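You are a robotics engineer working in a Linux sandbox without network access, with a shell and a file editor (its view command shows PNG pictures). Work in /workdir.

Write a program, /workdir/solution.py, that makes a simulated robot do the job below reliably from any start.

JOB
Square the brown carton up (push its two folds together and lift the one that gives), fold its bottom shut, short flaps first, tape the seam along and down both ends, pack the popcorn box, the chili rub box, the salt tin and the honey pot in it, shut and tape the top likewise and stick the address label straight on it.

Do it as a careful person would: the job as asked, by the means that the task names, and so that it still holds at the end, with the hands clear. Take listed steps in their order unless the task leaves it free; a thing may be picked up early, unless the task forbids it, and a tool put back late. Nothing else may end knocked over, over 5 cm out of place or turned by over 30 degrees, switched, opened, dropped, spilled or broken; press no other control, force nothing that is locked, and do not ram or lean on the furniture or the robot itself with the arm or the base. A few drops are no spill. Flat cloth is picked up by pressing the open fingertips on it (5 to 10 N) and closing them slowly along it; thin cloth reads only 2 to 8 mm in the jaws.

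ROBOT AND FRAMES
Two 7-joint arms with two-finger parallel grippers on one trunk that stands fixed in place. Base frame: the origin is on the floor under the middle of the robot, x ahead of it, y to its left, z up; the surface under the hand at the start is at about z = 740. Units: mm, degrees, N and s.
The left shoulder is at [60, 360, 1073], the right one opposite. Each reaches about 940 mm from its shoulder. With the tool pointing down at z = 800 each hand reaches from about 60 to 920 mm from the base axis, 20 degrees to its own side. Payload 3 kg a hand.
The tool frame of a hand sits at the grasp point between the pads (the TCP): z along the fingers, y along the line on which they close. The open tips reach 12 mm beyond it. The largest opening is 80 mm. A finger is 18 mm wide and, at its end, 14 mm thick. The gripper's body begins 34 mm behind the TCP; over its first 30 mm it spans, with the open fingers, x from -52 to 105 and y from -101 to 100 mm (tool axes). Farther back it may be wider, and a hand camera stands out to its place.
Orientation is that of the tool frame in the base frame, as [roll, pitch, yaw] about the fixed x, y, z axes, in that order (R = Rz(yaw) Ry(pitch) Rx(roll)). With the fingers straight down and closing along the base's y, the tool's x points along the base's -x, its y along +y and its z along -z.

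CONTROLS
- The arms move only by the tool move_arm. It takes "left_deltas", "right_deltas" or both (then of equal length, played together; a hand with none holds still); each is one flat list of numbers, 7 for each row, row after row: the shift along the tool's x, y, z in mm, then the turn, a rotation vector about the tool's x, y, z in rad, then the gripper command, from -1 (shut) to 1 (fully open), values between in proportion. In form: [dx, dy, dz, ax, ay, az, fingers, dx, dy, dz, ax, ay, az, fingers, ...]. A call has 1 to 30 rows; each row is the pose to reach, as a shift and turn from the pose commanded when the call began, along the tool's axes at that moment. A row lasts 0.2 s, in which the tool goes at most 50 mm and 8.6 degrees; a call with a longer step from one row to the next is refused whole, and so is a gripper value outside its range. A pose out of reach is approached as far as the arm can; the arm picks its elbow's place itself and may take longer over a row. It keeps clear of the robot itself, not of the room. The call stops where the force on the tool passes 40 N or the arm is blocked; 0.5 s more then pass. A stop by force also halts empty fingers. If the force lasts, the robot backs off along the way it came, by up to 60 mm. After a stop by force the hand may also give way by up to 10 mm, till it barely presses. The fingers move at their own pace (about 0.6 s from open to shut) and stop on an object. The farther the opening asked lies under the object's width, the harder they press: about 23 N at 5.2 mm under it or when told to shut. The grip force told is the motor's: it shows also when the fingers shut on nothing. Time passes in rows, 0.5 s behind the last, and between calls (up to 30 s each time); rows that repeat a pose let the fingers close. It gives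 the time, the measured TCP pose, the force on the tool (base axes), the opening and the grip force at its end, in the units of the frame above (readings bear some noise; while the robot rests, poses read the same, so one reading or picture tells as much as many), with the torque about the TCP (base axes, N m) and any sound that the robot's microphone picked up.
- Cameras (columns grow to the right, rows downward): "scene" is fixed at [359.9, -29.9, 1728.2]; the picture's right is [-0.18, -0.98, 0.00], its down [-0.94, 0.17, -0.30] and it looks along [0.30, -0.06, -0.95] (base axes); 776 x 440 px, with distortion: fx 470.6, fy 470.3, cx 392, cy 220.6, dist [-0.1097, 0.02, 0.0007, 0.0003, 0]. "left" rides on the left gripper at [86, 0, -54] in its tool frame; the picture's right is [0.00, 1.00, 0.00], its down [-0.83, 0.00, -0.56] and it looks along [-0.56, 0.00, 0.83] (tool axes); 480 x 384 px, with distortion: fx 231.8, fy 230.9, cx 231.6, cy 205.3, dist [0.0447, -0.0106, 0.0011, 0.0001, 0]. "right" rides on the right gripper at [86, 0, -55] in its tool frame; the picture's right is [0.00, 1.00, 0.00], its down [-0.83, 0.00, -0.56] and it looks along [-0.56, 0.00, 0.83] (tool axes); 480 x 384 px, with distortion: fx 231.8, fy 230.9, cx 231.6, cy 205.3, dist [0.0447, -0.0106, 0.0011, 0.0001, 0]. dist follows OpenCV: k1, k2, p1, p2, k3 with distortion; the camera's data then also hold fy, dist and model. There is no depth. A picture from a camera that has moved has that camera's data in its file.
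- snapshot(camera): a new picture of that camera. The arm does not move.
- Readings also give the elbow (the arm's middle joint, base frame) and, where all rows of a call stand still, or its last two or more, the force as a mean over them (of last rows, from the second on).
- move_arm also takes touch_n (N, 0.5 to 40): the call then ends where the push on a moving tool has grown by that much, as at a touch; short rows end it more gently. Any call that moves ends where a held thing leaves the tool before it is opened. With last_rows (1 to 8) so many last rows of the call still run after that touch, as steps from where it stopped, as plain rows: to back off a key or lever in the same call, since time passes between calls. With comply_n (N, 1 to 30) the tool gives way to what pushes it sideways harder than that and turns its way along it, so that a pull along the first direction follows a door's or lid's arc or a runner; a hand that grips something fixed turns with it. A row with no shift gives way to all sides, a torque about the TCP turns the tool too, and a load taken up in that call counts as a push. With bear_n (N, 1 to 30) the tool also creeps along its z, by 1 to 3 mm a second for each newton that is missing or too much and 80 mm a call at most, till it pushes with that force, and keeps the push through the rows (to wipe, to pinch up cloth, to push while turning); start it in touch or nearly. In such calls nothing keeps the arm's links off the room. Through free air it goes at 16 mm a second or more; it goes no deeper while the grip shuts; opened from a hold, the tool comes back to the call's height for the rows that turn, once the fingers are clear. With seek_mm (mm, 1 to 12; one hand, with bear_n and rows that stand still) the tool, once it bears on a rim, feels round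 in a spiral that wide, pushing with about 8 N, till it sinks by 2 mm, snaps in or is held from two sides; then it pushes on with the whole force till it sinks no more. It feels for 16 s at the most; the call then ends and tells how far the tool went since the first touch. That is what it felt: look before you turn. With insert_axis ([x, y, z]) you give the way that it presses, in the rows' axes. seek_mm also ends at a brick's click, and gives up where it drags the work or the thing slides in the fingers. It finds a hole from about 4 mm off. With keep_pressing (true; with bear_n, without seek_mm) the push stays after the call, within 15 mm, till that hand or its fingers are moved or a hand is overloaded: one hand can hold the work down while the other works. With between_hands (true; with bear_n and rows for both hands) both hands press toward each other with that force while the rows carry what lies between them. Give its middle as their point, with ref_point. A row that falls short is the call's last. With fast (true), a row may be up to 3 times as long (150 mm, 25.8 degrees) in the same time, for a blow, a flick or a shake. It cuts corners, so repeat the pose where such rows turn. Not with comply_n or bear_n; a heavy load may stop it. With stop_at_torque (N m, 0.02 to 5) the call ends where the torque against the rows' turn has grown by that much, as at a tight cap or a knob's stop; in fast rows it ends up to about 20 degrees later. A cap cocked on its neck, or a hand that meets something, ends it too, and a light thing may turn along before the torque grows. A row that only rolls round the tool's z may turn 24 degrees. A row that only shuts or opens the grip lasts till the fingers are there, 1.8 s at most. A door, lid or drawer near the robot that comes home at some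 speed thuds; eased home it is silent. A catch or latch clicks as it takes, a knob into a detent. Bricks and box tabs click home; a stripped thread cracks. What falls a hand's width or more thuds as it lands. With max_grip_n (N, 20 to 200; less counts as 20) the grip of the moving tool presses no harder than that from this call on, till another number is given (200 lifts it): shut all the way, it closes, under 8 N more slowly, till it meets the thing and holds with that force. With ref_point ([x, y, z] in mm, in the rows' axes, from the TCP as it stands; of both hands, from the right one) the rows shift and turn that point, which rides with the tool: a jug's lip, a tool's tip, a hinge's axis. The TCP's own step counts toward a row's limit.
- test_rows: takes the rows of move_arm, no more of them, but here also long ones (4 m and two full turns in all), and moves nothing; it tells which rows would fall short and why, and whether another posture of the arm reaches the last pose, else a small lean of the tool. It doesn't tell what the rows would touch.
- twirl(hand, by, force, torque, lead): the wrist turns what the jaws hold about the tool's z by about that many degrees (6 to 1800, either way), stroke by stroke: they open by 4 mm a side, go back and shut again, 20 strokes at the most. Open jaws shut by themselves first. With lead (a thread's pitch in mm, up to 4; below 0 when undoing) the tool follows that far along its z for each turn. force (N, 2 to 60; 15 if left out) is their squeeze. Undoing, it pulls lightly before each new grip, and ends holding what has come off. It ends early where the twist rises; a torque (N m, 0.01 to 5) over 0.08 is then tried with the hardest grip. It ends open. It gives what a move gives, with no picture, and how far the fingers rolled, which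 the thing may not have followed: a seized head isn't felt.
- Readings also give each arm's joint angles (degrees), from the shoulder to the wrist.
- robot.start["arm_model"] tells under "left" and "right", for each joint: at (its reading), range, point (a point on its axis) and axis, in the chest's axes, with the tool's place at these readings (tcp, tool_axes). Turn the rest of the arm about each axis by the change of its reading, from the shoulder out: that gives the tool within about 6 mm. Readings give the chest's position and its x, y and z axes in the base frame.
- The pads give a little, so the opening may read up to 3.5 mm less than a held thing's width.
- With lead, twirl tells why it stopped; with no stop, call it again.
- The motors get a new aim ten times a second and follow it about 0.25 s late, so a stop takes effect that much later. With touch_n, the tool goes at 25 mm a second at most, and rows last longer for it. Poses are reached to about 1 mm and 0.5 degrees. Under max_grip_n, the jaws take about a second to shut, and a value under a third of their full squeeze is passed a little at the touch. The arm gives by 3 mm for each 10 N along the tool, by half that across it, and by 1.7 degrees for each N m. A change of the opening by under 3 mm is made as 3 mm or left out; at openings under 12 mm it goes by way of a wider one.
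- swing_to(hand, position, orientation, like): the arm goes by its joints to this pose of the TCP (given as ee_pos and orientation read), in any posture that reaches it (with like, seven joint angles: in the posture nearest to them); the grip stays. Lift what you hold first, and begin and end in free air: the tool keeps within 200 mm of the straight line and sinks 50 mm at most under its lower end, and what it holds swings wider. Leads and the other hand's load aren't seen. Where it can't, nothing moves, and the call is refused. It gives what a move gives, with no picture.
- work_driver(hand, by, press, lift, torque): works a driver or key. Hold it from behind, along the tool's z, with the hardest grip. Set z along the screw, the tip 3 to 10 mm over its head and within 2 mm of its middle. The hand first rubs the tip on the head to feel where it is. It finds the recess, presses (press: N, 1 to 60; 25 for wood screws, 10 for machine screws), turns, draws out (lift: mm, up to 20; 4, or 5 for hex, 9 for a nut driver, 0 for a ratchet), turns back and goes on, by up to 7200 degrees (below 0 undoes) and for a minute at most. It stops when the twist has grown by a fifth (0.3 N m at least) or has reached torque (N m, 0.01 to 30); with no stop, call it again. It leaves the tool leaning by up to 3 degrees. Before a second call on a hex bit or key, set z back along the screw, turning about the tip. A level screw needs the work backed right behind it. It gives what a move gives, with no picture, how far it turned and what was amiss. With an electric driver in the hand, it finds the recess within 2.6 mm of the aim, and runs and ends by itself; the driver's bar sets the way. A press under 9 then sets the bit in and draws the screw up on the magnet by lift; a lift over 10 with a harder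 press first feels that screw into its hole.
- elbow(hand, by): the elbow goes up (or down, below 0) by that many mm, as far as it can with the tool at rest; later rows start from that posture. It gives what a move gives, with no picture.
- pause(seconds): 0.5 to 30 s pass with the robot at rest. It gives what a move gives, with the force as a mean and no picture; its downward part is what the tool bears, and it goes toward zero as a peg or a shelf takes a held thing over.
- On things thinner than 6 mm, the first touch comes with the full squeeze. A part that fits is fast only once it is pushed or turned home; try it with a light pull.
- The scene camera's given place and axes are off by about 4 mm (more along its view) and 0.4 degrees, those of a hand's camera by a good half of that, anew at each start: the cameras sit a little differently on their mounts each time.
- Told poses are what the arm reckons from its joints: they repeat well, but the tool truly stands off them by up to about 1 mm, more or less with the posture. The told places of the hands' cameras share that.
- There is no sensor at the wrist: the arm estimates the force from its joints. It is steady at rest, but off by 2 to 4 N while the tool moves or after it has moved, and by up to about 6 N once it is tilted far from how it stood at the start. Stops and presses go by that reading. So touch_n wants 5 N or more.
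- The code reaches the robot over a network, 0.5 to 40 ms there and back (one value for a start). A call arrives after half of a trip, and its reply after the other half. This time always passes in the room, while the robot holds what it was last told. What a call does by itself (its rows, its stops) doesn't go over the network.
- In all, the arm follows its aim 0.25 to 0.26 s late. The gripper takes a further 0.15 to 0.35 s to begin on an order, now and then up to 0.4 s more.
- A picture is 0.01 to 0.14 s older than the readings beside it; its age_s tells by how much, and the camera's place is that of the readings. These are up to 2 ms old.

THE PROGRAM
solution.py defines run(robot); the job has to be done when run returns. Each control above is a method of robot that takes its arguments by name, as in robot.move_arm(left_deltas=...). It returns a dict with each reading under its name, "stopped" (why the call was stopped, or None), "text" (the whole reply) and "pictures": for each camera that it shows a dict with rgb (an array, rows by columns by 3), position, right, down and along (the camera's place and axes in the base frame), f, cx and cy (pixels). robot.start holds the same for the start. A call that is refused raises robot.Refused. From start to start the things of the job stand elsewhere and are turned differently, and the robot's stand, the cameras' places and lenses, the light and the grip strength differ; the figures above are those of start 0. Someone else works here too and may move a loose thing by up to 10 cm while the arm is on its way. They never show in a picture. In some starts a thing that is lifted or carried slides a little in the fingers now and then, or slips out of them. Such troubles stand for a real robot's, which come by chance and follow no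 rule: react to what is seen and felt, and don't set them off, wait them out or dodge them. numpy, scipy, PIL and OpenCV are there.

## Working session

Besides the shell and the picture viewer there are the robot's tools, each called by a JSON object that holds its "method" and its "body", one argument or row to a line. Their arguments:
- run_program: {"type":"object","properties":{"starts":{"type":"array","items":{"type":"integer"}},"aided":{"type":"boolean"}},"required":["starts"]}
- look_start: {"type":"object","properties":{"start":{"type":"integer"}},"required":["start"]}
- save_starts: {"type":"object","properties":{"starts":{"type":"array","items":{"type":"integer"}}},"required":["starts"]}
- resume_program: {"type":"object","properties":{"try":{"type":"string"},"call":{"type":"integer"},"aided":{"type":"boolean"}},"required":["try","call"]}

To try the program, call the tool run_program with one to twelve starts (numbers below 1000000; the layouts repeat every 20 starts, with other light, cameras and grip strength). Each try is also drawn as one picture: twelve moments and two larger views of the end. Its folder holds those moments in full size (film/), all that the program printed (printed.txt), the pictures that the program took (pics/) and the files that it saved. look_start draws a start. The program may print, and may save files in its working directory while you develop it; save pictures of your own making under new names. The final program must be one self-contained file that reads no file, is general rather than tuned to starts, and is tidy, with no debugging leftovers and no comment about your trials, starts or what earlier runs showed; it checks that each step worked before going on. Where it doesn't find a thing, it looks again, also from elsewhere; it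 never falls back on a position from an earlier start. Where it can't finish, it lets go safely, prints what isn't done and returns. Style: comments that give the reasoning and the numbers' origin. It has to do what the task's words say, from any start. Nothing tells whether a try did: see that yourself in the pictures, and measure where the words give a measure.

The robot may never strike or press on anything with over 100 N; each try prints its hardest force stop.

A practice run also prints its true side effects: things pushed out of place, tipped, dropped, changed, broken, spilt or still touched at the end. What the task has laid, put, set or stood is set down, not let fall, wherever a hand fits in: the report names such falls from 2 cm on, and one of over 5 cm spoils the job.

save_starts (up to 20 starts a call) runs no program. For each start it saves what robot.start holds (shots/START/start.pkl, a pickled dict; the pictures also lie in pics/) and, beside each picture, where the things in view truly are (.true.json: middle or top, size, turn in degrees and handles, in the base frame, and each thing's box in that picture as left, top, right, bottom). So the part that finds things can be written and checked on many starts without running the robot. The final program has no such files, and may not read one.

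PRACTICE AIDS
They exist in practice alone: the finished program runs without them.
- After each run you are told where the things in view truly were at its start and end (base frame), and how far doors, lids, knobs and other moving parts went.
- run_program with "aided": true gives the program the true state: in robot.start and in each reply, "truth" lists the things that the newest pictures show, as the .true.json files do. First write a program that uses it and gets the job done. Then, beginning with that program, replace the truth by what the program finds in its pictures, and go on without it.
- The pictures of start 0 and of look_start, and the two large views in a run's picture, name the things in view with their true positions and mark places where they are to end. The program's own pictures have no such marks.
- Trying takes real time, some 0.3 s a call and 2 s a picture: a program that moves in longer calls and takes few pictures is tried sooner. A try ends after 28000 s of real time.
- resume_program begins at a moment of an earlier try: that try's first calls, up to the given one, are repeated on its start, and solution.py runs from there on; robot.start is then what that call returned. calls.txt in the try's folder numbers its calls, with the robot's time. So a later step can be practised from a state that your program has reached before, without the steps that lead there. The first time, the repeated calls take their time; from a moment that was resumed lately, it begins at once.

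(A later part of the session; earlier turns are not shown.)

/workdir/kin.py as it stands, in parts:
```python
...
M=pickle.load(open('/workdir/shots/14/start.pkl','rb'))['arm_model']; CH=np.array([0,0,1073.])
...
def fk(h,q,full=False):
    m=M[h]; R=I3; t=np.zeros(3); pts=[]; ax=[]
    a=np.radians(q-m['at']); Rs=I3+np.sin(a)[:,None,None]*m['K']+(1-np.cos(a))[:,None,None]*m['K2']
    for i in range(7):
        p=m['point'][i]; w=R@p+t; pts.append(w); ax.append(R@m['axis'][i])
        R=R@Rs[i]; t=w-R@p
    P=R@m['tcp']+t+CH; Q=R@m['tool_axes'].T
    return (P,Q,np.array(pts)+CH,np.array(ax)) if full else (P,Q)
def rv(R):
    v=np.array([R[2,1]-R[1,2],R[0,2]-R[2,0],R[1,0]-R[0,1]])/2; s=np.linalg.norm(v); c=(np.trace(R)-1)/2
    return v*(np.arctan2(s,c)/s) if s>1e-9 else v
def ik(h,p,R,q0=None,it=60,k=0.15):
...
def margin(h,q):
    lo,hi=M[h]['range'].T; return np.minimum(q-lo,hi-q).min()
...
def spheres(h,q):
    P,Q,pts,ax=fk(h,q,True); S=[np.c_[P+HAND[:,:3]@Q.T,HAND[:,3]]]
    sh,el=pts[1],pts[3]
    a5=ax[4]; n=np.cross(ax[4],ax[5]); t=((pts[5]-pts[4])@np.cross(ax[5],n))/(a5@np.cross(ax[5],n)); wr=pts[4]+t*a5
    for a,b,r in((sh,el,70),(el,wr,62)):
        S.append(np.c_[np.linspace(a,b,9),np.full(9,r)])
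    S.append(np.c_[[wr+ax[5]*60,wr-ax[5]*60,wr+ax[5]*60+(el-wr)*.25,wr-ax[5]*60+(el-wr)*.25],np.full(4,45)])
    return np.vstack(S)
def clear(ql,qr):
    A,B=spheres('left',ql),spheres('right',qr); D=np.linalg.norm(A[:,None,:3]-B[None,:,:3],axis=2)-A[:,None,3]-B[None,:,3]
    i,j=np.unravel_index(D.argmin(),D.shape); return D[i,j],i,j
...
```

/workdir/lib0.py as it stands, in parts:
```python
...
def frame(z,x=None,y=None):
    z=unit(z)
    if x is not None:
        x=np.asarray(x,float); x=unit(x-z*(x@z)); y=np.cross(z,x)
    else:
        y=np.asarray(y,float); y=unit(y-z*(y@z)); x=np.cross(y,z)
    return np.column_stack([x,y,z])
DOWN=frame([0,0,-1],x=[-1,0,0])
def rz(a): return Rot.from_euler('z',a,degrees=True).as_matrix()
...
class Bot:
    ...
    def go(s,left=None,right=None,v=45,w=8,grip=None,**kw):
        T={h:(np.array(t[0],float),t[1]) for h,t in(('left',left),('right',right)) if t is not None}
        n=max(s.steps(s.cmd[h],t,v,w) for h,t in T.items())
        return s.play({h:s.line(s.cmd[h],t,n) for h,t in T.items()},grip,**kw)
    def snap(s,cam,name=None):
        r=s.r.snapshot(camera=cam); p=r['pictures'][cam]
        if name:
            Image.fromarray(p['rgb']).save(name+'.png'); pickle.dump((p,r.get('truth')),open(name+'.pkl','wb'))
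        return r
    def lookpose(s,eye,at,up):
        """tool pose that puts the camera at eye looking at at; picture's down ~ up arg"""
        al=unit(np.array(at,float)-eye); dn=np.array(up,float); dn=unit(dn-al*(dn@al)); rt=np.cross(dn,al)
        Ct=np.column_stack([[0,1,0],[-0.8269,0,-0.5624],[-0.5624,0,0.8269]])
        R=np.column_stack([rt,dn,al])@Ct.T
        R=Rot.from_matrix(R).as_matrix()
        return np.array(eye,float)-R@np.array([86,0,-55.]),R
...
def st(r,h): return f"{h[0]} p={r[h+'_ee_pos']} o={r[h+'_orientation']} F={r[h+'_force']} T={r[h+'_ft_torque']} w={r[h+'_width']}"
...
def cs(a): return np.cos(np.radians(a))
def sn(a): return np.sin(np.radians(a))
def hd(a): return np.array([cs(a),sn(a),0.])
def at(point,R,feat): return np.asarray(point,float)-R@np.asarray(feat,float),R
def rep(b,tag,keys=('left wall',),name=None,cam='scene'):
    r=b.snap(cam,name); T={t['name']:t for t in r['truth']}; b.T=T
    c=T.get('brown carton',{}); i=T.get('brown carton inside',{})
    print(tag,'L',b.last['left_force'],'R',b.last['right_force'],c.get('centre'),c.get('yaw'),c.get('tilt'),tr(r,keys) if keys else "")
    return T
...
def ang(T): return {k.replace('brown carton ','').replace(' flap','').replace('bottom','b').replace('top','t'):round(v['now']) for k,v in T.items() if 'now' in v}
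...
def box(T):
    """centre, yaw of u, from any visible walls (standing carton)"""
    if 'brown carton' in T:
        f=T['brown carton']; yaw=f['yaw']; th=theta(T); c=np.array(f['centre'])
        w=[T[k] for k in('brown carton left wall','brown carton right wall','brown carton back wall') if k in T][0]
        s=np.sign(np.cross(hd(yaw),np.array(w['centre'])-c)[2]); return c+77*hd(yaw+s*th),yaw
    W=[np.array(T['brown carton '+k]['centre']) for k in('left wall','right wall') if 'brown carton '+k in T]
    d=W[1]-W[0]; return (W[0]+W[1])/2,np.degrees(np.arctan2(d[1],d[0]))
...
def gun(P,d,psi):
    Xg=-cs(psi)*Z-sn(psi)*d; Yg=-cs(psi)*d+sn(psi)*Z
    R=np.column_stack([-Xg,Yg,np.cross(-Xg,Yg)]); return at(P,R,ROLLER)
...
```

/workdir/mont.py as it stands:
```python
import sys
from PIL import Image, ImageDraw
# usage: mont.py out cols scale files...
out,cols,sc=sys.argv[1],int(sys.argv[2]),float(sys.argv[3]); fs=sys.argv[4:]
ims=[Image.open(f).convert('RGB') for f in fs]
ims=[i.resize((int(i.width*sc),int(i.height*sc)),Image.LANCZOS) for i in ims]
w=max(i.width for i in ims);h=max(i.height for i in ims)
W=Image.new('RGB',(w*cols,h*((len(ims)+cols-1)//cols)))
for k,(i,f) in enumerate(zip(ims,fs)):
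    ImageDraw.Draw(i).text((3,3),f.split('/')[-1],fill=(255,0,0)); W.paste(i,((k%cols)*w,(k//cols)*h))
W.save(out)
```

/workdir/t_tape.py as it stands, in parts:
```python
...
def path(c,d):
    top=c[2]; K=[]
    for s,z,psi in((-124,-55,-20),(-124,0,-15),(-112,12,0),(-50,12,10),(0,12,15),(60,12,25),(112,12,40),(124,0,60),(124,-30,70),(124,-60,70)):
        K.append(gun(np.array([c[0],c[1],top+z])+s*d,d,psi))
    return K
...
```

View /workdir/v/m1.png

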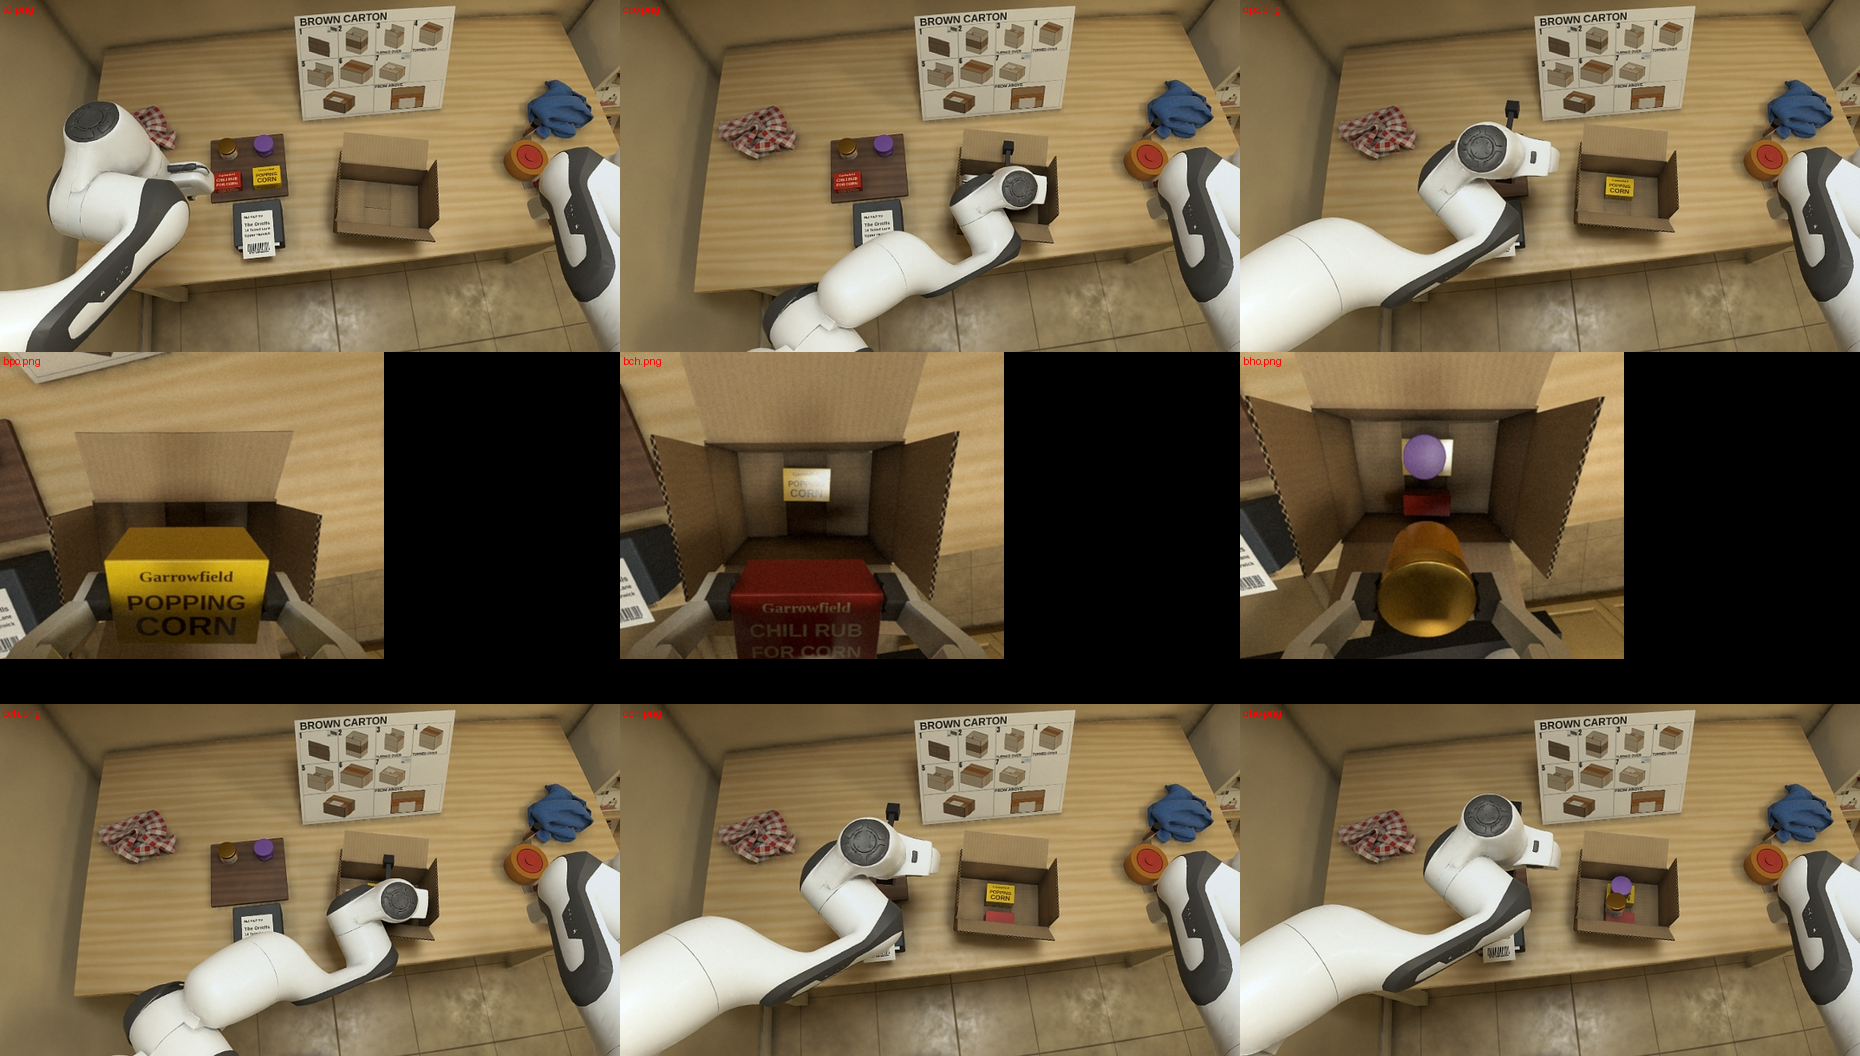

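```bash
cd /workdir; sed -n 371,398p runs/047_start14/calls.txt | tr '\n' ';'; cat > solution.py <<'E'
import sys; sys.path.insert(0,'/workdir')
from steps import *
def run(robot):
    b=Bot(robot); b.last=robot.pause(seconds=0.5); b.g={'left':-1,'right':0.2}
    p,R=b.cmd['left']; print(st(b.last,'left'))
    for z in(920,890,870,855,840,825,810,800,792,786):
        b.go(left=([p[0],p[1],z],R),v=8); T=rep(b,f'{z}',('back t','popc')); 
        if z in(855,810,786): b.snap('left',f'l{z}')
        if z==810:
            b.go(right=b.lookpose(np.array([640,-520,930.]),[670,-270,850],[0,0,-1]))
        if z<=810: b.snap('right',f'r{z}')
    b.grip('left',1,4); T=rep(b,'open',('back t','popc'))
    for z in(800,830,900): b.go(left=([p[0],p[1],z],R),v=8); T=rep(b,f'{z}',('back t','popc')); 
E
```

```text
371 494.9 s snapshot;372 496.2 s move_arm;373 499.2 s move_arm;374 500.7 s move_arm;375 502.9 s move_arm;376 509.4 s move_arm;377 511.0 s move_arm;378 511.9 s move_arm;379 515.3 s move_arm;380 515.3 s snapshot;381 518.5 s move_arm;382 521.4 s move_arm;383 521.4 s snapshot;384 522.8 s move_arm;385 522.8 s snapshot;386 524.6 s move_arm;387 526.6 s move_arm;388 528.1 s move_arm;389 530.2 s move_arm;390 530.2 s snapshot;391 533.5 s move_arm;392 533.5 s snapshot;393 536.5 s move_arm;394 538.7 s move_arm;395 541.4 s move_arm;396 543.1 s move_arm;397 543.2 s snapshot;398 543.4 s snapshot;
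```

{"method": "resume_program", "body": {
  "try": "047_start14",
  "call": 390,
  "aided": true
}}

```text
start 14: the program ran to its end; ended at 555 s after 37 calls; force stops 0; side effects: parcel gun is still touched; picture: runs/048_start14/film.png
truly, at the start (base frame, mm): brown carton middle [629.0, -185.0, 742.0], turned -90.0 degrees; popcorn box middle [700.0, 32.0, 771.0], turned -90.0 degrees; brown carton inside top [581.0, -185.0, 818.0], turned -90.0 degrees; chili rub box middle [700.0, 138.0, 768.0], turned -90.0 degrees; salt tin middle [796.0, 35.0, 772.0], turned -90.0 degrees; honey pot middle [796.0, 135.0, 775.0], turned -90.0 degrees; address label middle [537.0, 60.0, 815.0], turned -90.0 degrees; brown carton back wall middle [629.0, -335.0, 751.0], turned to 178.0 degrees (shut 90.0, open 0.0); brown carton back bottom flap middle [537.0, -335.0, 751.0], turned to 0.0 degrees (shut 90.0, open 0.0); brown carton back top flap middle [720.0, -335.0, 751.0], turned to 0.0 degrees (shut 90.0, open 0.0); brown carton front bottom flap middle [537.0, -185.0, 742.0], turned to 0.0 degrees (shut 90.0, open 0.0); label feeder middle [563.0, 60.0, 777.0], turned -90.0 degrees; brown carton left bottom flap middle [541.0, -150.0, 748.0], turned to 0.0 degrees (shut 90.0, open 0.0); brown carton left wall middle [629.0, -150.0, 748.0], turned to 2.0 degrees (shut 90.0, open 0.0); brown carton front top flap middle [720.0, -185.0, 742.0], turned to 0.0 degrees (shut 90.0, open 0.0); red tape gun middle [659.0, -559.0, 769.0], turned 0.0 degrees
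truly, at the end (base frame, mm): brown carton middle [540.0, -240.0, 795.0], turned 79.0 degrees; popcorn box middle [640.0, -260.0, 764.0], turned -102.0 degrees; brown carton inside top [615.0, -254.0, 748.0], turned 79.0 degrees; chili rub box middle [700.0, 138.0, 768.0], turned -90.0 degrees; salt tin middle [796.0, 35.0, 772.0], turned -90.0 degrees; honey pot middle [796.0, 135.0, 775.0], turned -90.0 degrees; address label middle [537.0, 60.0, 815.0], turned -90.0 degrees; brown carton left top flap middle [594.0, -363.0, 882.0], turned to 0.0 degrees (shut 90.0, open 0.0); brown carton back top flap middle [726.0, -273.0, 862.0], turned to -69.3 degrees (shut 90.0, open 0.0); brown carton right top flap middle [637.0, -143.0, 882.0], turned to -0.0 degrees (shut 90.0, open 0.0); brown carton back wall middle [691.0, -267.0, 795.0], turned to 91.1 degrees (shut 90.0, open 0.0); brown carton front top flap middle [517.0, -235.0, 878.0], turned to -38.0 degrees (shut 90.0, open 0.0); brown carton left wall middle [594.0, -363.0, 795.0], turned to 88.9 degrees (shut 90.0, open 0.0); brown carton right wall middle [637.0, -143.0, 795.0], turned to 88.9 degrees (shut 90.0, open 0.0); brown carton back bottom flap middle [654.0, -259.0, 742.0], turned to 89.9 degrees (shut 90.0, open 0.0); brown carton front bottom flap middle [577.0, -247.0, 742.0], turned to 90.0 degrees (shut 90.0, open 0.0)
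truly, parts that move: brown carton back wall turns from 90 (shut) to 0 (open) degrees: 178 at the start, 91.1 to 178 on the way, 91.1 at the end; brown carton back bottom flap turns from 90 (shut) to 0 (open) degrees: 0 at the start, 0 to 89.9 on the way, 89.9 at the end; brown carton back top flap turns from 90 (shut) to 0 (open) degrees: 0 at the start, -69.7 to 0 on the way, -69.3 at the end; brown carton front bottom flap turns from 90 (shut) to 0 (open) degrees: 0 at the start, 0 to 90 on the way, 90 at the end; brown carton left bottom flap turns from 90 (shut) to 0 (open) degrees: 0 at the start, 0 to 89.7 on the way, 89.7 at the end; brown carton left wall turns from 90 (shut) to 0 (open) degrees: 2 at the start, 2 to 88.9 on the way, 88.9 at the end; brown carton front top flap turns from 90 (shut) to 0 (open) degrees: 0 at the start, -58.7 to 0 on the way, -38 at the end; brown carton right top flap turns from 90 (shut) to 0 (open) degrees: -0 at the start, -0 to -0 on the way, -0 at the end
l p=[635.3, -259.1, 989.7] o=[-180.0, -22.8, -12.4] F=[0.2, -1.5, -1.5] T=[0.21, -0.02, 0.15] w=71.8
920 L [0.1, -1.5, -1.3] R [-1.7, 0.2, 0.2] [517.0, -236.0, 795.0] 78.0 90 popcorn box@[638.0, -260.0, 906.0] y-102.0 t8; C back top flap:-69.4
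890 L [0.3, -0.9, -2.0] R [-1.7, 0.2, 0.2] [517.0, -236.0, 795.0] 78.0 90 popcorn box@[638.0, -260.0, 876.0] y-102.0 t8; C back top flap:-69.4
870 L [0.1, -1.6, -2.6] R [-1.4, 0.2, 1.0] [517.0, -236.0, 795.0] 78.0 90 popcorn box@[637.0, -261.0, 856.0] y-102.0 t8; C back top flap:-69.4
855 L [0.0, -2.7, -1.8] R [-1.2, 0.2, 1.1] [517.0, -236.0, 795.0] 78.0 90 popcorn box@[638.0, -261.0, 842.0] y-102.0 t8; C back top flap:-69.4
840 L [0.2, -1.3, -1.6] R [-1.2, 0.1, 1.1] [517.0, -236.0, 795.0] 78.0 90 popcorn box@[638.0, -260.0, 826.0] y-102.0 t8; C back top flap:-69.4
825 L [0.6, -1.4, -1.4] R [-1.3, 0.2, 1.1] [517.0, -236.0, 795.0] 78.0 90 popcorn box@[638.0, -260.0, 811.0] y-102.0 t8; C back top flap:-69.4
810 L [0.1, -1.7, -2.4] R [-1.4, 0.3, 1.2] [517.0, -236.0, 795.0] 78.0 90 popcorn box@[637.0, -261.0, 797.0] y-102.0 t8; C back top flap:-69.4
STOP stopped in row 17 (right hand): the arm was blocked (hand on something outside); the commanded pose is now the measured one
800 L [-0.9, -1.1, -3.0] R [0.9, 0.0, -0.8] [526.0, -238.0, 795.0] 78.0 90 popcorn box@[637.0, -261.0, 788.0] y-102.0 t8; C back top flap:-69.4
792 L [0.1, -1.0, -3.0] R [1.0, 0.0, -0.9] [534.0, -239.0, 795.0] 79.0 90 popcorn box@[637.0, -260.0, 779.0] y-102.0 t8; C back top flap:-69.4
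786 L [0.6, -1.3, -1.7] R [0.8, 0.0, -0.8] [539.0, -240.0, 795.0] 79.0 90 popcorn box@[638.0, -260.0, 773.0] y-102.0 t8; C back top flap:-69.4
open L [0.6, -1.3, -1.0] R [0.9, -0.1, -0.8] [540.0, -240.0, 795.0] 79.0 90 popcorn box@[640.0, -260.0, 764.0] y-102.0 t3; C back top flap:-69.3
800 L [0.0, -1.3, -1.1] R [0.8, 0.0, -1.0] [540.0, -240.0, 795.0] 79.0 90 popcorn box@[640.0, -260.0, 764.0] y-102.0 t3; C back top flap:-69.3
830 L [1.1, -2.1, -1.6] R [0.9, 0.1, -0.9] [540.0, -240.0, 795.0] 79.0 90 popcorn box@[640.0, -260.0, 764.0] y-102.0 t3; C back top flap:-69.3
900 L [0.0, -1.8, -0.4] R [1.0, -0.1, -0.8] [540.0, -240.0, 795.0] 79.0 90 popcorn box@[640.0, -260.0, 764.0] y-102.0 t3; C back top flap:-69.3
```

```bash
cd /workdir/runs/048_start14; python3 ../../mont.py ../../v/m1.png 3 1 l855.png l810.png l786.png r810.png r792.png r786.png
```

```text
(no output)
```

View /workdir/v/m1.png

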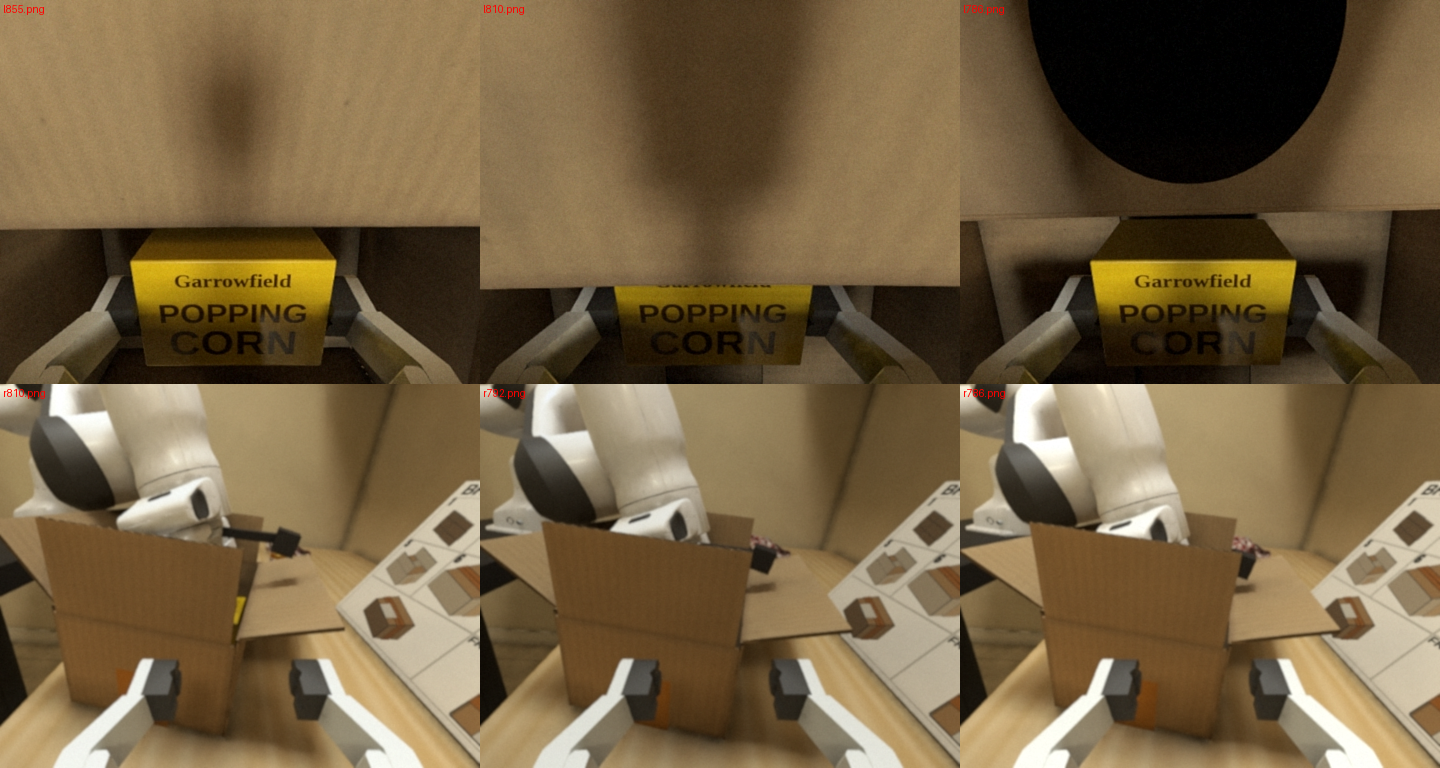

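```bash
cd /workdir; cat > t1.py <<'E'
from lib0 import *
import kin
q=np.array([41,73,16,48,-39,46,-125.]); f=hd(-12); R=frame(-Z*cs(23)+f*sn(23),x=f); c=np.array([592.6,-250.5,0]); s=hd(78)
for z,sh in((809,0),(786,22.5)):
    q,e=kin.ik('left',c+f*45+Z*z,R,q,k=0); P,Q,pts,ax=kin.fk('left',q,True)
    a5=ax[4]; n=np.cross(ax[4],ax[5]); t=((pts[5]-pts[4])@np.cross(ax[5],n))/(a5@np.cross(ax[5],n)); wr=pts[4]+t*a5
    loc=lambda p:np.round([(p-c)@f-sh,(p-c)@s,p[2]])
    print(q.round(),'wr',loc(wr),'axis',np.round([ax[5]@f,ax[5]@s,ax[5][2]],2),'tool',np.round(Q.T@(wr-P)))
    for name,A,B in(('near tip',[-124,-110,908],[-124,110,908]),('left top',[-75,110,920],[75,110,920])):
        L=np.linspace(A,B,50)
        print(name,[(k,round(np.linalg.norm(L-loc(wr+ax[5]*k),axis=1).min())) for k in(-70,-35,0,35,70)])
E
python3 t1.py
```

```text
[  41.   72.   16.   48.  -39.   46. -125.] wr [-82.  72. 980.] axis [0.76 0.57 0.32] tool [ -50.  -72. -207.]
near tip [(-70, 51), (-35, 63), (0, 83), (35, 108), (70, 134)]
left top [(-70, 105), (-35, 82), (0, 71), (35, 73), (70, 83)]
[  42.   76.   16.   45.  -39.   46. -125.] wr [-105.   72.  957.] axis [0.76 0.57 0.32] tool [ -50.  -72. -207.]
near tip [(-70, 43), (-35, 39), (0, 53), (35, 76), (70, 101)]
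left top [(-70, 114), (-35, 85), (0, 61), (35, 51), (70, 59)]
```

```bash
cd /workdir; python3 - <<'E'
import re
s=open('kin.py').read()
s=s.replace("""    S.append(np.c_[[wr+ax[5]*60,wr-ax[5]*60,wr+ax[5]*60+(el-wr)*.25,wr-ax[5]*60+(el-wr)*.25],np.full(4,45)])""","""    S.append(np.c_[[wr-ax[5]*70,wr-ax[5]*35,wr,wr-ax[5]*75+(el-wr)*.2],[50,50,50,35]])""").replace("for a,b,r in((sh,el,70),(el,wr,62)):","for a,b,r in((sh,el,70),(el,wr+(el-wr)*.45,60)):")
open('kin.py','w').write(s)
E
cat > t_ik3.py <<'E'
from lib0 import *
import kin,sys
NH=len(kin.HAND)
def track(h,poses,q):
    out=[]
    for i,(p,R) in enumerate(poses):
        q,e=kin.ik(h,p,R,q,it=50 if i==0 else 16,k=0.1); out.append((kin.margin(h,q) if e<2 else -e,q))
    return out
def flappts(c,e,n,zs,al,as_):
    P=[]
    for s in(1,-1):
        for r in(0,40,76):
            for k in np.linspace(-1,1,12):
                P.append(c+s*n*(77+r*sn(al))+e*110*k+Z*(zs+4+r*cs(al))); P.append(c+s*e*(111+r*sn(as_))+n*75*k+Z*(zs+r*cs(as_)))
    return np.array(P)
def wrist(h,q,P):
    S=kin.spheres(h,q)[NH-4:]; return (np.linalg.norm(S[:,None,:3]-P[None],axis=2)-S[:,3:]).min()
def feeder(h,q):
    S=kin.spheres(h,q); d=np.maximum(0,np.maximum(np.array([450,-47,0])-S[:,:3],S[:,:3]-np.array([650,150,816]))); return (np.linalg.norm(d,axis=1)-S[:,3]).min()
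qL=np.array([10,30,10,100,0,70,0.]); qR=np.array([-10,20,0,120,0,60,0.])
def W(o): i=np.argmin([a for a,_ in o]); m=kin.M['left']['range']; q=o[i][1]; j=np.argmin(np.minimum(q-m[:,0],m[:,1]-q)); return f'{o[i][0]:.0f}q{j+1}'
for x,y in eval(sys.argv[1]):
  for h in eval(sys.argv[2]):
    c=np.array([x,y,0.]); e=hd(h); n=hd(h+90); d=-e; o=[]
    for zs in(918,843.5):
        K={}
        for hand,s,q0 in(('left',1,qL),('right',-1,qR)):
            ps=[]
            for xi,ze,l in((-25,40,20),(32,12,20),(18,-28,6)):
                R=frame(-s*e*sn(l)-cs(l)*Z,x=n); k=np.sign(R[:,1]@(-s*e)); ps.append(at(c+s*e*(109-xi)+Z*(zs+ze),R,[0,k*40,12]))
            K[hand]=track(hand,ps,q0)
        o.append(f"S {W(K['left'])} {W(K['right'])} c{min(kin.clear(a[1],b[1])[0] for a,b in zip(K['left'],K['right'])):.0f} f{min(feeder('left',a[1]) for a in K['left']):.0f}")
        for hand,s,q0 in(('left',1,qL),('right',-1,qR+[0,0,0,0,0,0,-110])):
            K[hand]=track(hand,[at(c+s*n*(77-xi)+Z*(zs+4+ze),frame(-s*n*sn(40)-cs(40)*Z,x=s*n),[-9,0,12]) for xi,ze in((-50,60),(52,9))],q0)
        o.append(f"L {W(K['left'])} {W(K['right'])}")
        top=c+Z*(zs+6)
        G=[gun(top+d*s+Z*z,d,psi) for s,z,psi in((-100,100,-10),(-135,-55,-10),(-104,8,0),(20,8,0),(100,11,10),(132,6,30),(128,-10,62),(118,-58,62),(123,-58,30),(180,-40,30))]
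        g=track('right',G,np.array([-60,50,50,110,30,40,-60.]))
        l1=track('left',[at(top+d*85,frame(-Z*cs(20)-d*sn(20),x=d),[9,0,12])],qL); l2=track('left',[at(top+n*60,frame(-Z*cs(30)-n*sn(30),x=n),[9,0,12])],qL)
        o.append(f"T {W(g)} {W(l1)} c{min(kin.clear(l1[0][1],a[1])[0] for a in g[:4]):.0f},{min(kin.clear(l2[0][1],a[1])[0] for a in g[3:]):.0f} |")
    f=-n; P=flappts(c,e,n,843.5,70,0)
    k=track('left',[(c+f*t+Z*z,frame(-Z*cs(l)+f*sn(l),x=f)) for t,z,l in((45,980,22),(45,782,22),(9,776,20),(43,820,15))],qL+[0,0,0,0,0,0,-150])
    o.append(f"P {W(k)} w{[round(wrist('left',a[1],P)) for a in k[1:]]}")
    print(x,y,h,*o)
E
time python3 t_ik3.py "[(600,-250),(630,-240),(630,-280)]" "[10,25,40,55]"
```

```text
600 -250 10 S -433q2 5q4 c16 f-24 L 49q6 55q4 T 18q4 43q7 c14,80 | S -398q2 7q4 c16 f-31 L 41q6 55q4 T 19q4 43q7 c14,80 | P -4q7 w[-13, 6, 37]
600 -250 25 S -416q4 7q4 c9 f25 L 36q6 64q4 T -11q2 32q7 c-23,80 | S -291q2 10q4 c50 f-1 L 27q6 64q4 T -1337q4 32q7 c-65,-41 | P -4q7 w[-2, 16, 35]
600 -250 40 S -68q2 13q4 c58 f88 L 30q6 59q2 T -69q7 -20q4 c-56,80 | S -88q4 15q4 c59 f53 L 21q6 55q2 T -1306q2 -17q4 c-96,-70 | P -4q2 w[20, 13, 43]
600 -250 55 S 38q2 22q4 c59 f96 L 38q6 46q4 T -926q2 -166q7 c-92,-85 | S 32q2 23q4 c59 f58 L 25q6 43q2 T -147q2 -96q7 c-93,80 | P -4q2 w[11, 12, 61]
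630 -240 10 S -380q2 10q4 c24 f10 L 52q6 61q4 T 21q2 46q7 c-7,80 | S -491q2 9q4 c28 f-31 L 44q2 61q4 T -6q2 45q2 c14,80 | P -27q7 w[-10, -3, 23]
630 -240 25 S -392q2 12q4 c60 f-31 L 38q6 65q2 T -77q2 34q7 c-48,80 | S -256q2 15q4 c67 f-12 L 30q6 60q2 T -157q2 34q7 c-18,80 | P -56q2 w[-9, -16, 11]
630 -240 40 S -125q2 18q4 c64 f68 L 31q6 52q2 T -1282q2 -188q4 c-89,-78 | S -301q2 20q4 c70 f-31 L 22q6 48q2 T -424q2 -27q4 c-59,80 | P -55q2 w[13, 3, 31]
630 -240 55 S -12q4 27q4 c59 f107 L 37q6 -259q2 T -592q4 -198q4 c-86,80 | S -8q4 27q4 c60 f53 L 26q6 -203q2 T -282q2 -184q7 c-35,80 | P -45q2 w[14, -4, 50]
630 -280 10 S -495q2 9q4 c15 f-31 L 48q2 62q4 T -1522q1 41q2 c-58,-60 | S -503q2 10q4 c37 f-31 L 40q2 62q4 T -12q2 35q2 c14,80 | P -90q7 w[0, 4, 46]
630 -280 25 S -386q2 12q4 c56 f5 L 39q6 64q2 T -50q2 -42q4 c-96,80 | S -307q2 15q4 c79 f-31 L 31q6 58q2 T -140q2 -19q4 c-5,80 | P -121q7 w[7, 10, 30]
630 -280 40 S -227q2 19q4 c102 f20 L 34q6 50q2 T -140q4 -80q7 c-82,80 | S -321q2 20q4 c110 f-8 L 25q6 46q2 T -845q4 -81q2 c-33,-87 | P -234q2 w[19, 12, -22]
630 -280 55 S -125q4 29q4 c65 f12 L 40q6 -19q4 T -951q4 -256q4 c-79,-63 | S -52q4 29q4 c80 f-14 L 30q6 -200q2 T -324q2 -150q2 c-67,80 | P -155q2 w[0, 11, 25]
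real	0m2.477s
user	0m2.566s
sys	0m0.069s
```

```bash
cd /workdir; cat >> kin.py <<'E'
def follow(h,poses,q,k=0.05):
    """small-step tracking; returns list of (worst margin or -error, q) per pose"""
    q=np.array(q,float); a=fk(h,q); out=[]
    for b in poses:
        n=int(max(1,np.linalg.norm(b[0]-a[0])/25,np.degrees(Rot.from_matrix(b[1]@a[1].T).magnitude())/5)); sl=Slerp([0,1],Rot.from_matrix([a[1],b[1]])); w=999
        for t in np.linspace(0,1,n+1)[1:]:
            p=a[0]+(b[0]-a[0])*t; R=sl(t).as_matrix(); q,e=step(h,p,R,q,k); w=min(w,margin(h,q) if e<3 else -e)
        out.append((w,q)); a=b
    return out
def step(h,p,R,q,k):
    m=M[h]; lo,hi=m['range'].T; mid=(lo+hi)/2; half=(hi-lo)/2
    for i in range(8):
        P,Q,pts,ax=fk(h,q,True); e=np.r_[p-P,200*rv(R@Q.T)]; n=np.linalg.norm(e)
        if i>1 and n<0.5: break
        J=np.vstack([np.cross(ax,P-pts).T,200*ax.T]); Ji=J.T@np.linalg.inv(J@J.T+200*np.eye(6))
        g=-k*((q-mid)/half)**5*(i<2)
        dq=Ji@e+(np.eye(7)-Ji@J)@g; dq*=min(1,0.15/np.abs(dq).max())
        q=np.clip(q+np.degrees(dq),lo,hi)
    return q,n
E
python3 - <<'E'
s=open('/workdir/t_ik3.py').read()
a=s.index('def track'); b=s.index('def flappts')
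s=s[:a]+'''def track(h,poses,q,via=None):
    p0=np.array([560,150 if h=='left' else -400,1050.]); pre=[(p0,DOWN)]+([(p0,via)] if via is not None else [])+[(p0,poses[0][1]),poses[0]]
    return kin.follow(h,pre+poses,kin.M[h]['at'])[len(pre):]
'''+s[b:]
s=s.replace("qL+[0,0,0,0,0,0,-150])","qL,rz(90)@DOWN)").replace("np.array([-60,50,50,110,30,40,-60.]))","qR)")
open('/workdir/t_ik3.py','w').write(s)
E
time python3 t_ik3.py "[(600,-250),(630,-240),(630,-280)]" "[10,25,40,55]"
```

```text
600 -250 10 S -119q4 3q4 c33 f123 L 58q6 55q4 T 17q4 36q7 c10,80 | S -117q4 3q4 c35 f60 L 52q2 56q4 T 20q4 33q7 c10,79 | P -58q7 w[-1, 0, 42]
600 -250 25 S -80q4 6q4 c46 f118 L 44q6 65q4 T -1303q2 25q7 c-54,-34 | S -78q4 10q4 c47 f52 L 41q6 65q2 T -1341q1 23q7 c-86,-28 | P -107q7 w[-5, -2, 37]
600 -250 40 S -39q4 12q4 c57 f119 L 33q6 60q2 T -1338q2 -15q7 c-86,-14 | S -36q4 15q4 c57 f53 L 27q6 55q2 T -32q2 -13q7 c-81,80 | P -155q7 w[-8, -5, 29]
600 -250 55 S 38q2 22q4 c60 f96 L 36q6 45q4 T -42q2 -42q7 c-91,80 | S 32q2 23q4 c59 f58 L 28q6 44q2 T -46q2 -40q7 c-100,80 | P -208q7 w[12, 15, 33]
630 -240 10 S -134q4 8q4 c32 f123 L 57q2 62q4 T 21q4 39q7 c-7,80 | S -132q4 8q4 c34 f60 L 49q2 62q4 T -5q2 37q7 c9,78 | P -62q7 w[-6, -1, 37]
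630 -240 25 S -95q4 11q4 c45 f117 L 47q6 65q2 T -28q2 29q7 c-36,80 | S -94q4 15q4 c47 f51 L 44q6 60q2 T -32q2 27q7 c-39,80 | P -108q7 w[-9, -3, 34]
630 -240 40 S -54q4 18q4 c56 f119 L 35q6 53q2 T -1385q2 -20q7 c-70,-68 | S -51q4 20q4 c57 f48 L 30q6 48q2 T -53q2 -18q7 c-66,80 | P -162q7 w[-4, -4, 27]
630 -240 55 S -9q4 27q4 c60 f107 L 33q6 -9q4 T -66q2 -47q7 c-78,80 | S -6q4 28q4 c60 f53 L 29q6 20q4 T -1444q1 -45q7 c-101,-64 | P -219q7 w[20, 17, 37]
630 -280 10 S -150q4 7q4 c39 f123 L 52q2 63q4 T -3q4 41q2 c-22,80 | S -149q4 9q4 c42 f65 L 44q2 63q4 T -973q2 35q2 c-76,-58 | P -95q7 w[-3, -4, 28]
630 -280 25 S -112q4 11q4 c54 f120 L 47q6 63q2 T -30q4 -15q4 c-54,80 | S -110q4 15q4 c53 f57 L 43q6 58q2 T -1312q1 -15q2 c-46,-49 | P -137q7 w[-2, -1, 27]
630 -280 40 S -69q4 19q4 c61 f123 L 36q6 50q2 T -49q2 -44q7 c-61,80 | S -67q4 20q4 c62 f58 L 32q6 47q2 T -53q2 -43q4 c-58,80 | P -188q7 w[17, 14, 34]
630 -280 55 S -23q4 29q4 c63 f115 L 37q6 -223q2 T -61q2 -71q7 c-74,80 | S -22q2 29q4 c63 f64 L 33q6 -6q4 T -1339q1 -71q7 c-91,-33 | P -243q7 w[20, 16, 45]
real	0m4.250s
user	0m4.344s
sys	0m0.041s
```

```bash
cd /workdir; python3 - <<'E'
s=open('/workdir/t_ik3.py').read()
s=s.replace("([(p0,via)] if via is not None else [])","([(p0,v) for v in via] if via is not None else [])").replace("qL,rz(90)@DOWN)","qL,[rz(-90)@DOWN,rz(-179)@DOWN])")
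s=s.replace("for hand,s,q0 in(('left',1,qL),('right',-1,qR)):","for hand,s,q0 in(('left',np.sign(h-0.1),qL),('right',-np.sign(h-0.1),qR)):").replace("x=n); k=","x=n*np.sign(h-0.1)); k=")
open('/workdir/t_ik3.py','w').write(s)
E
time python3 t_ik3.py "[(600,-210),(630,-200),(660,-190)]" "[-45,-30,-15,-1]";python3 t_ik3.py "[(600,-240)]" "[55,70,85]"
```

```text
600 -210 -45 S 20q7 63q2 c59 f71 L -17q4 17q4 T -67q5 58q6 c14,29 | S 22q7 58q2 c59 f25 L -14q4 21q4 T -68q5 51q6 c14,27 | P -170q2 w[66, 54, 47]
600 -210 -30 S -14q7 54q2 c59 f93 L 50q2 26q4 T 0q4 62q6 c14,37 | S 1q7 49q2 c59 f58 L 43q2 27q4 T 2q4 54q6 c14,33 | P -110q2 w[42, 32, 45]
600 -210 -15 S -57q7 42q4 c26 f129 L 57q2 38q4 T -49q4 62q7 c14,50 | S 1q7 41q2 c35 f93 L 50q2 38q4 T -3q4 59q7 c14,43 | P -48q2 w[12, 0, 43]
600 -210 -1 S -123q7 -4q4 c-22 f167 L 62q2 48q4 T 3q4 46q7 c14,66 | S -12q7 29q4 c-16 f121 L 54q2 49q4 T 7q4 42q7 c14,57 | P -4q7 w[-10, -3, 40]
630 -200 -45 S 25q7 56q2 c59 f67 L -32q4 22q4 T -54q5 60q6 c14,20 | S 27q7 52q2 c59 f15 L -29q2 26q4 T -54q5 52q6 c14,23 | P -192q2 w[61, 50, 48]
630 -200 -30 S -8q7 42q4 c59 f86 L 44q2 31q4 T 6q4 63q6 c14,37 | S 1q7 40q2 c59 f43 L 38q2 33q4 T 7q4 55q6 c14,33 | P -130q2 w[44, 41, 44]
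630 -200 -15 S -18q7 -13q4 c27 f118 L 54q2 44q4 T 1q4 66q2 c14,49 | S 1q7 -211q2 c-36 f85 L 47q2 44q4 T 5q4 59q2 c14,43 | P -71q2 w[23, 14, 44]
630 -200 -1 S -93q7 -276q2 c-43 f155 L 59q2 54q4 T 8q4 49q7 c14,65 | S -4q7 -20q4 c-14 f112 L 52q2 55q4 T 11q4 46q7 c14,57 | P -15q7 w[-8, -5, 41]
660 -190 -45 S 30q7 48q2 c59 f65 L -49q4 28q4 T -44q5 61q6 c14,17 | S 33q7 44q2 c59 f5 L -46q2 31q4 T -42q5 54q6 c14,17 | P -207q2 w[31, 27, 41]
660 -190 -30 S 0q7 -279q2 c23 f80 L 28q4 37q4 T 11q4 63q6 c14,38 | S 1q7 -203q2 c28 f37 L 30q2 38q4 T 13q4 56q6 c14,35 | P -153q2 w[21, 22, 40]
660 -190 -15 S -5q7 -34q4 c28 f110 L 50q2 49q4 T 7q4 64q2 c14,49 | S 1q7 -30q4 c32 f74 L 43q2 49q4 T 10q4 57q2 c14,44 | P -97q2 w[18, 19, 41]
660 -190 -1 S -48q7 -47q4 c-31 f147 L 56q2 61q4 T 13q4 53q7 c14,64 | S 0q7 -169q2 c-45 f103 L 49q2 62q4 T 16q4 50q7 c14,57 | P -42q7 w[-4, -6, 41]
600 -240 55 S 41q2 22q4 c60 f91 L 35q6 46q4 T -41q2 -36q7 c-106,80 | S 35q2 22q4 c59 f54 L 27q6 44q2 T -46q2 -34q7 c-106,80 | P 24q2 w[12, 12, 59]
600 -240 70 S 52q2 33q4 c60 f68 L 26q7 -14q4 T -51q2 -62q7 c-98,67 | S 45q2 33q4 c60 f16 L 17q7 -7q4 T -259q4 -62q7 c-96,-102 | P 24q2 w[10, 12, 52]
600 -240 85 S 59q2 42q4 c60 f64 L 18q7 -30q4 T -193q2 -100q7 c-97,-11 | S 52q2 43q4 c60 f3 L 11q7 -168q2 T -59q2 -99q7 c-97,-3 | P 23q2 w[2, 5, 46]
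real	0m4.276s
user	0m4.377s
sys	0m0.054s
```

```bash
cd /workdir
cat >> steps.py <<'E'
def where(b,tag,keys=(),name=None):
    T=rep(b,tag,keys,name=name); c,yaw=box(T); c[2]=0; h=(yaw+60)%180-60; print('   box',c.round(1),h,ang(T) if not keys else ''); return c,hd(h),hd(h+90),h
def pinch_move(b,goal,h1,zh):
    c,e,n,h=where(b,'pm'); R=frame(-Z,x=-e); p=c-n*77+Z*(zh+60)
    b.go(right=(p+Z*70,R),grip={'right':0}); b.go(right=(p,R),v=15); b.grip('right',-1,5); ks=[]
    for k in np.linspace(0,1,13)[1:]:
        Q=rz((h1-h)*k); ks.append((c+(goal-c)*k+Q@(p-c),Q@R))
    b.via({'right':ks},1); b.grip('right',0,3); p,R=b.cmd['right']; b.go(right=(p+Z*90,R))
def splay(b):
    c,e,n,h=where(b,'sp'); c[2]=847.5
    def P(th,r=55,up=0,lean=20):
        out={}
        for hand,o in(('left',n),('right',-n)):
            R=frame(-Z*cs(lean)-o*sn(lean),x=o); m=-o*cs(th)+Z*sn(th)
            out[hand]=at(c+o*77+r*(o*sn(th)+Z*cs(th))+m*(1.5+9*abs(m@R[:,0]))+Z*up,R,[0,0,12])
        return out
    go=lambda *ks,n=2: b.via({h:[k[h] for k in ks] for h in('left','right')},n)
    b.go(**P(0,up=90),grip={'left':1,'right':1}); print(q(b)); go(P(-22,up=50),P(-22),n=4); go(*[P(t) for t in range(0,124,15)],P(124)); print(q(b))
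    b.r.pause(seconds=8); go(P(110),P(90),P(60,up=10),P(60,up=110)); where(b,'splayed')
def shorts(b,zh):
    c,e,n,h=where(b,'sh'); c[2]=zh
    def P(xi,ze,lean):
        out={}
        for hand,o in(('left',e),('right',-e)):
            R=frame(-o*sn(lean)-cs(lean)*Z,x=n); k=np.sign(R[:,1]@-o); out[hand]=at(c+o*(109-xi)+Z*ze,R,[0,k*40,12])
        return out
    go=lambda *ks,n=2: b.via({h:[k[h] for k in ks] for h in('left','right')},n)
    b.go(**P(-30,110,20),grip={'left':1,'right':1}); print(q(b)); go(P(-30,40,20),n=4)
    go(*[P(*a) for a in((5,38,20),(25,28,20),(32,12,18),(32,0,15),(24,-24,8),(18,-28,6))],n=3); print(q(b)); where(b,'over')
    b.r.pause(seconds=4); go(P(24,-24,8),P(32,0,15),P(32,45,20),P(10,110,20)); where(b,'shorts',name='shorts')
def longs(b,zh,th0):
    c,e,n,h=where(b,'lo'); c[2]=zh
    def P(xi,ze,lean=40): return {hand:at(c+o*(77-xi)+Z*ze,frame(-o*sn(lean)-cs(lean)*Z,x=o),[-9,0,12]) for hand,o in(('left',n),('right',-n))}
    go=lambda *ks,n=2: b.via({h:[k[h] for k in ks] for h in('left','right')},n)
    b.go(**P(-100,120),grip={'left':1,'right':1}); print(q(b)); go(P(-100,2),n=5); print(q(b))
    for a in((-64,2),(-58,30),(-40,48),(-20,55)): go(P(*a),n=3); where(b,f'{a}')
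    go(*[P(*a) for a in((10,55),(28,47),(42,35),(50,24),(52,17),(52,9))],n=3); where(b,'down')
    b.r.pause(seconds=8); go(P(30,40),P(-30,60)); where(b,'longs',name='longs')
def turn(b,zh,h1):
    c,e,n,h=where(b,'turn'); c[2]=zh-10
    def P(h,half,up=0,lean=28): return {hand:at(c+o*half+Z*up,frame(-o*sn(lean)-cs(lean)*Z,x=o),[-9,0,12]) for hand,o in(('left',hd(h+90)),('right',hd(h-90)))}
    go=lambda *ks,n=2: b.via({h:[k[h] for k in ks] for h in('left','right')},n)
    go(P(h,95,40),P(h,95),P(h,77),n=3); go(*[P(a,77) for a in np.linspace(h,h1,9)[1:]]); print(b.last['left_force'],b.last['right_force'],q(b)); go(P(h1,95),P(h1,110,100)); where(b,'turned')
E
cat > solution.py <<'E'
import sys; sys.path.insert(0,'/workdir')
from steps import *
def run(robot):
    b=Bot(robot); b.last=robot.pause(seconds=0.5); b.g={'left':1,'right':1}; n=Y
    b.go(**{h:(b.cmd[h][0]+s*n*30+Z*80,b.cmd[h][1]) for h,s in(('left',1),('right',-1))})
    b.go(left=([560,100,1020],DOWN),right=([600,-520,1020],DOWN))
    pinch_move(b,np.array([600,-240,0.]),55,847.5); b.go(right=([680,-420,1020],rz(90)@DOWN)); splay(b)
    b.go(right=([600,-560,1050],rz(60)@DOWN),left=([560,0,1020],rz(-90)@DOWN)); print(q(b))
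    L=lambda f,l: frame(-Z*cs(l)+f*sn(l),x=f)
    for name,H,off,l0,l1,t,z0 in(('popcorn box',38,-8,12,20,37,747),('chili rub box',32,15,18,20,9,747),('salt tin',40,0,16,16,44,785),('honey pot',46,0,12,12,-10,779)):
        b.go(left=([620,100,980],L(X,15))); c,e,n,h=where(b,name,(name,)); f=-n; T=b.T
        if name not in T: T={t['name']:t for t in b.snap('left')['truth']}
        o=T[name]; g=hd(o['yaw']+90); R=L(g,l0); p=np.array(o['centre'])+g*off; p[2]=752+H-4
        b.go(left=(p+Z*70,R),grip={'left':1}); b.go(left=(p,R),v=12); b.grip('left',-1,5)
        b.go(left=([p[0]-40,p[1],990],R)); R=L(f,l1); e=c+f*t
        b.go(left=(e+Z*990,R)); b.go(left=(e+Z*(z0+H+8),R),v=15); print(st(b.last,'left'),q(b)[1])
        b.go(left=(e+Z*(z0+H-6),R),v=2,touch_n=6); print(st(b.last,'left')); b.grip('left',1,4); b.go(left=(e+Z*990,R),v=20); b.snap('left','b'+name[:2])
    b.go(left=([620,100,980],L(X,15))); where(b,'end',('box','tin','pot'),name='end')
E
```

```text
(no output)
```

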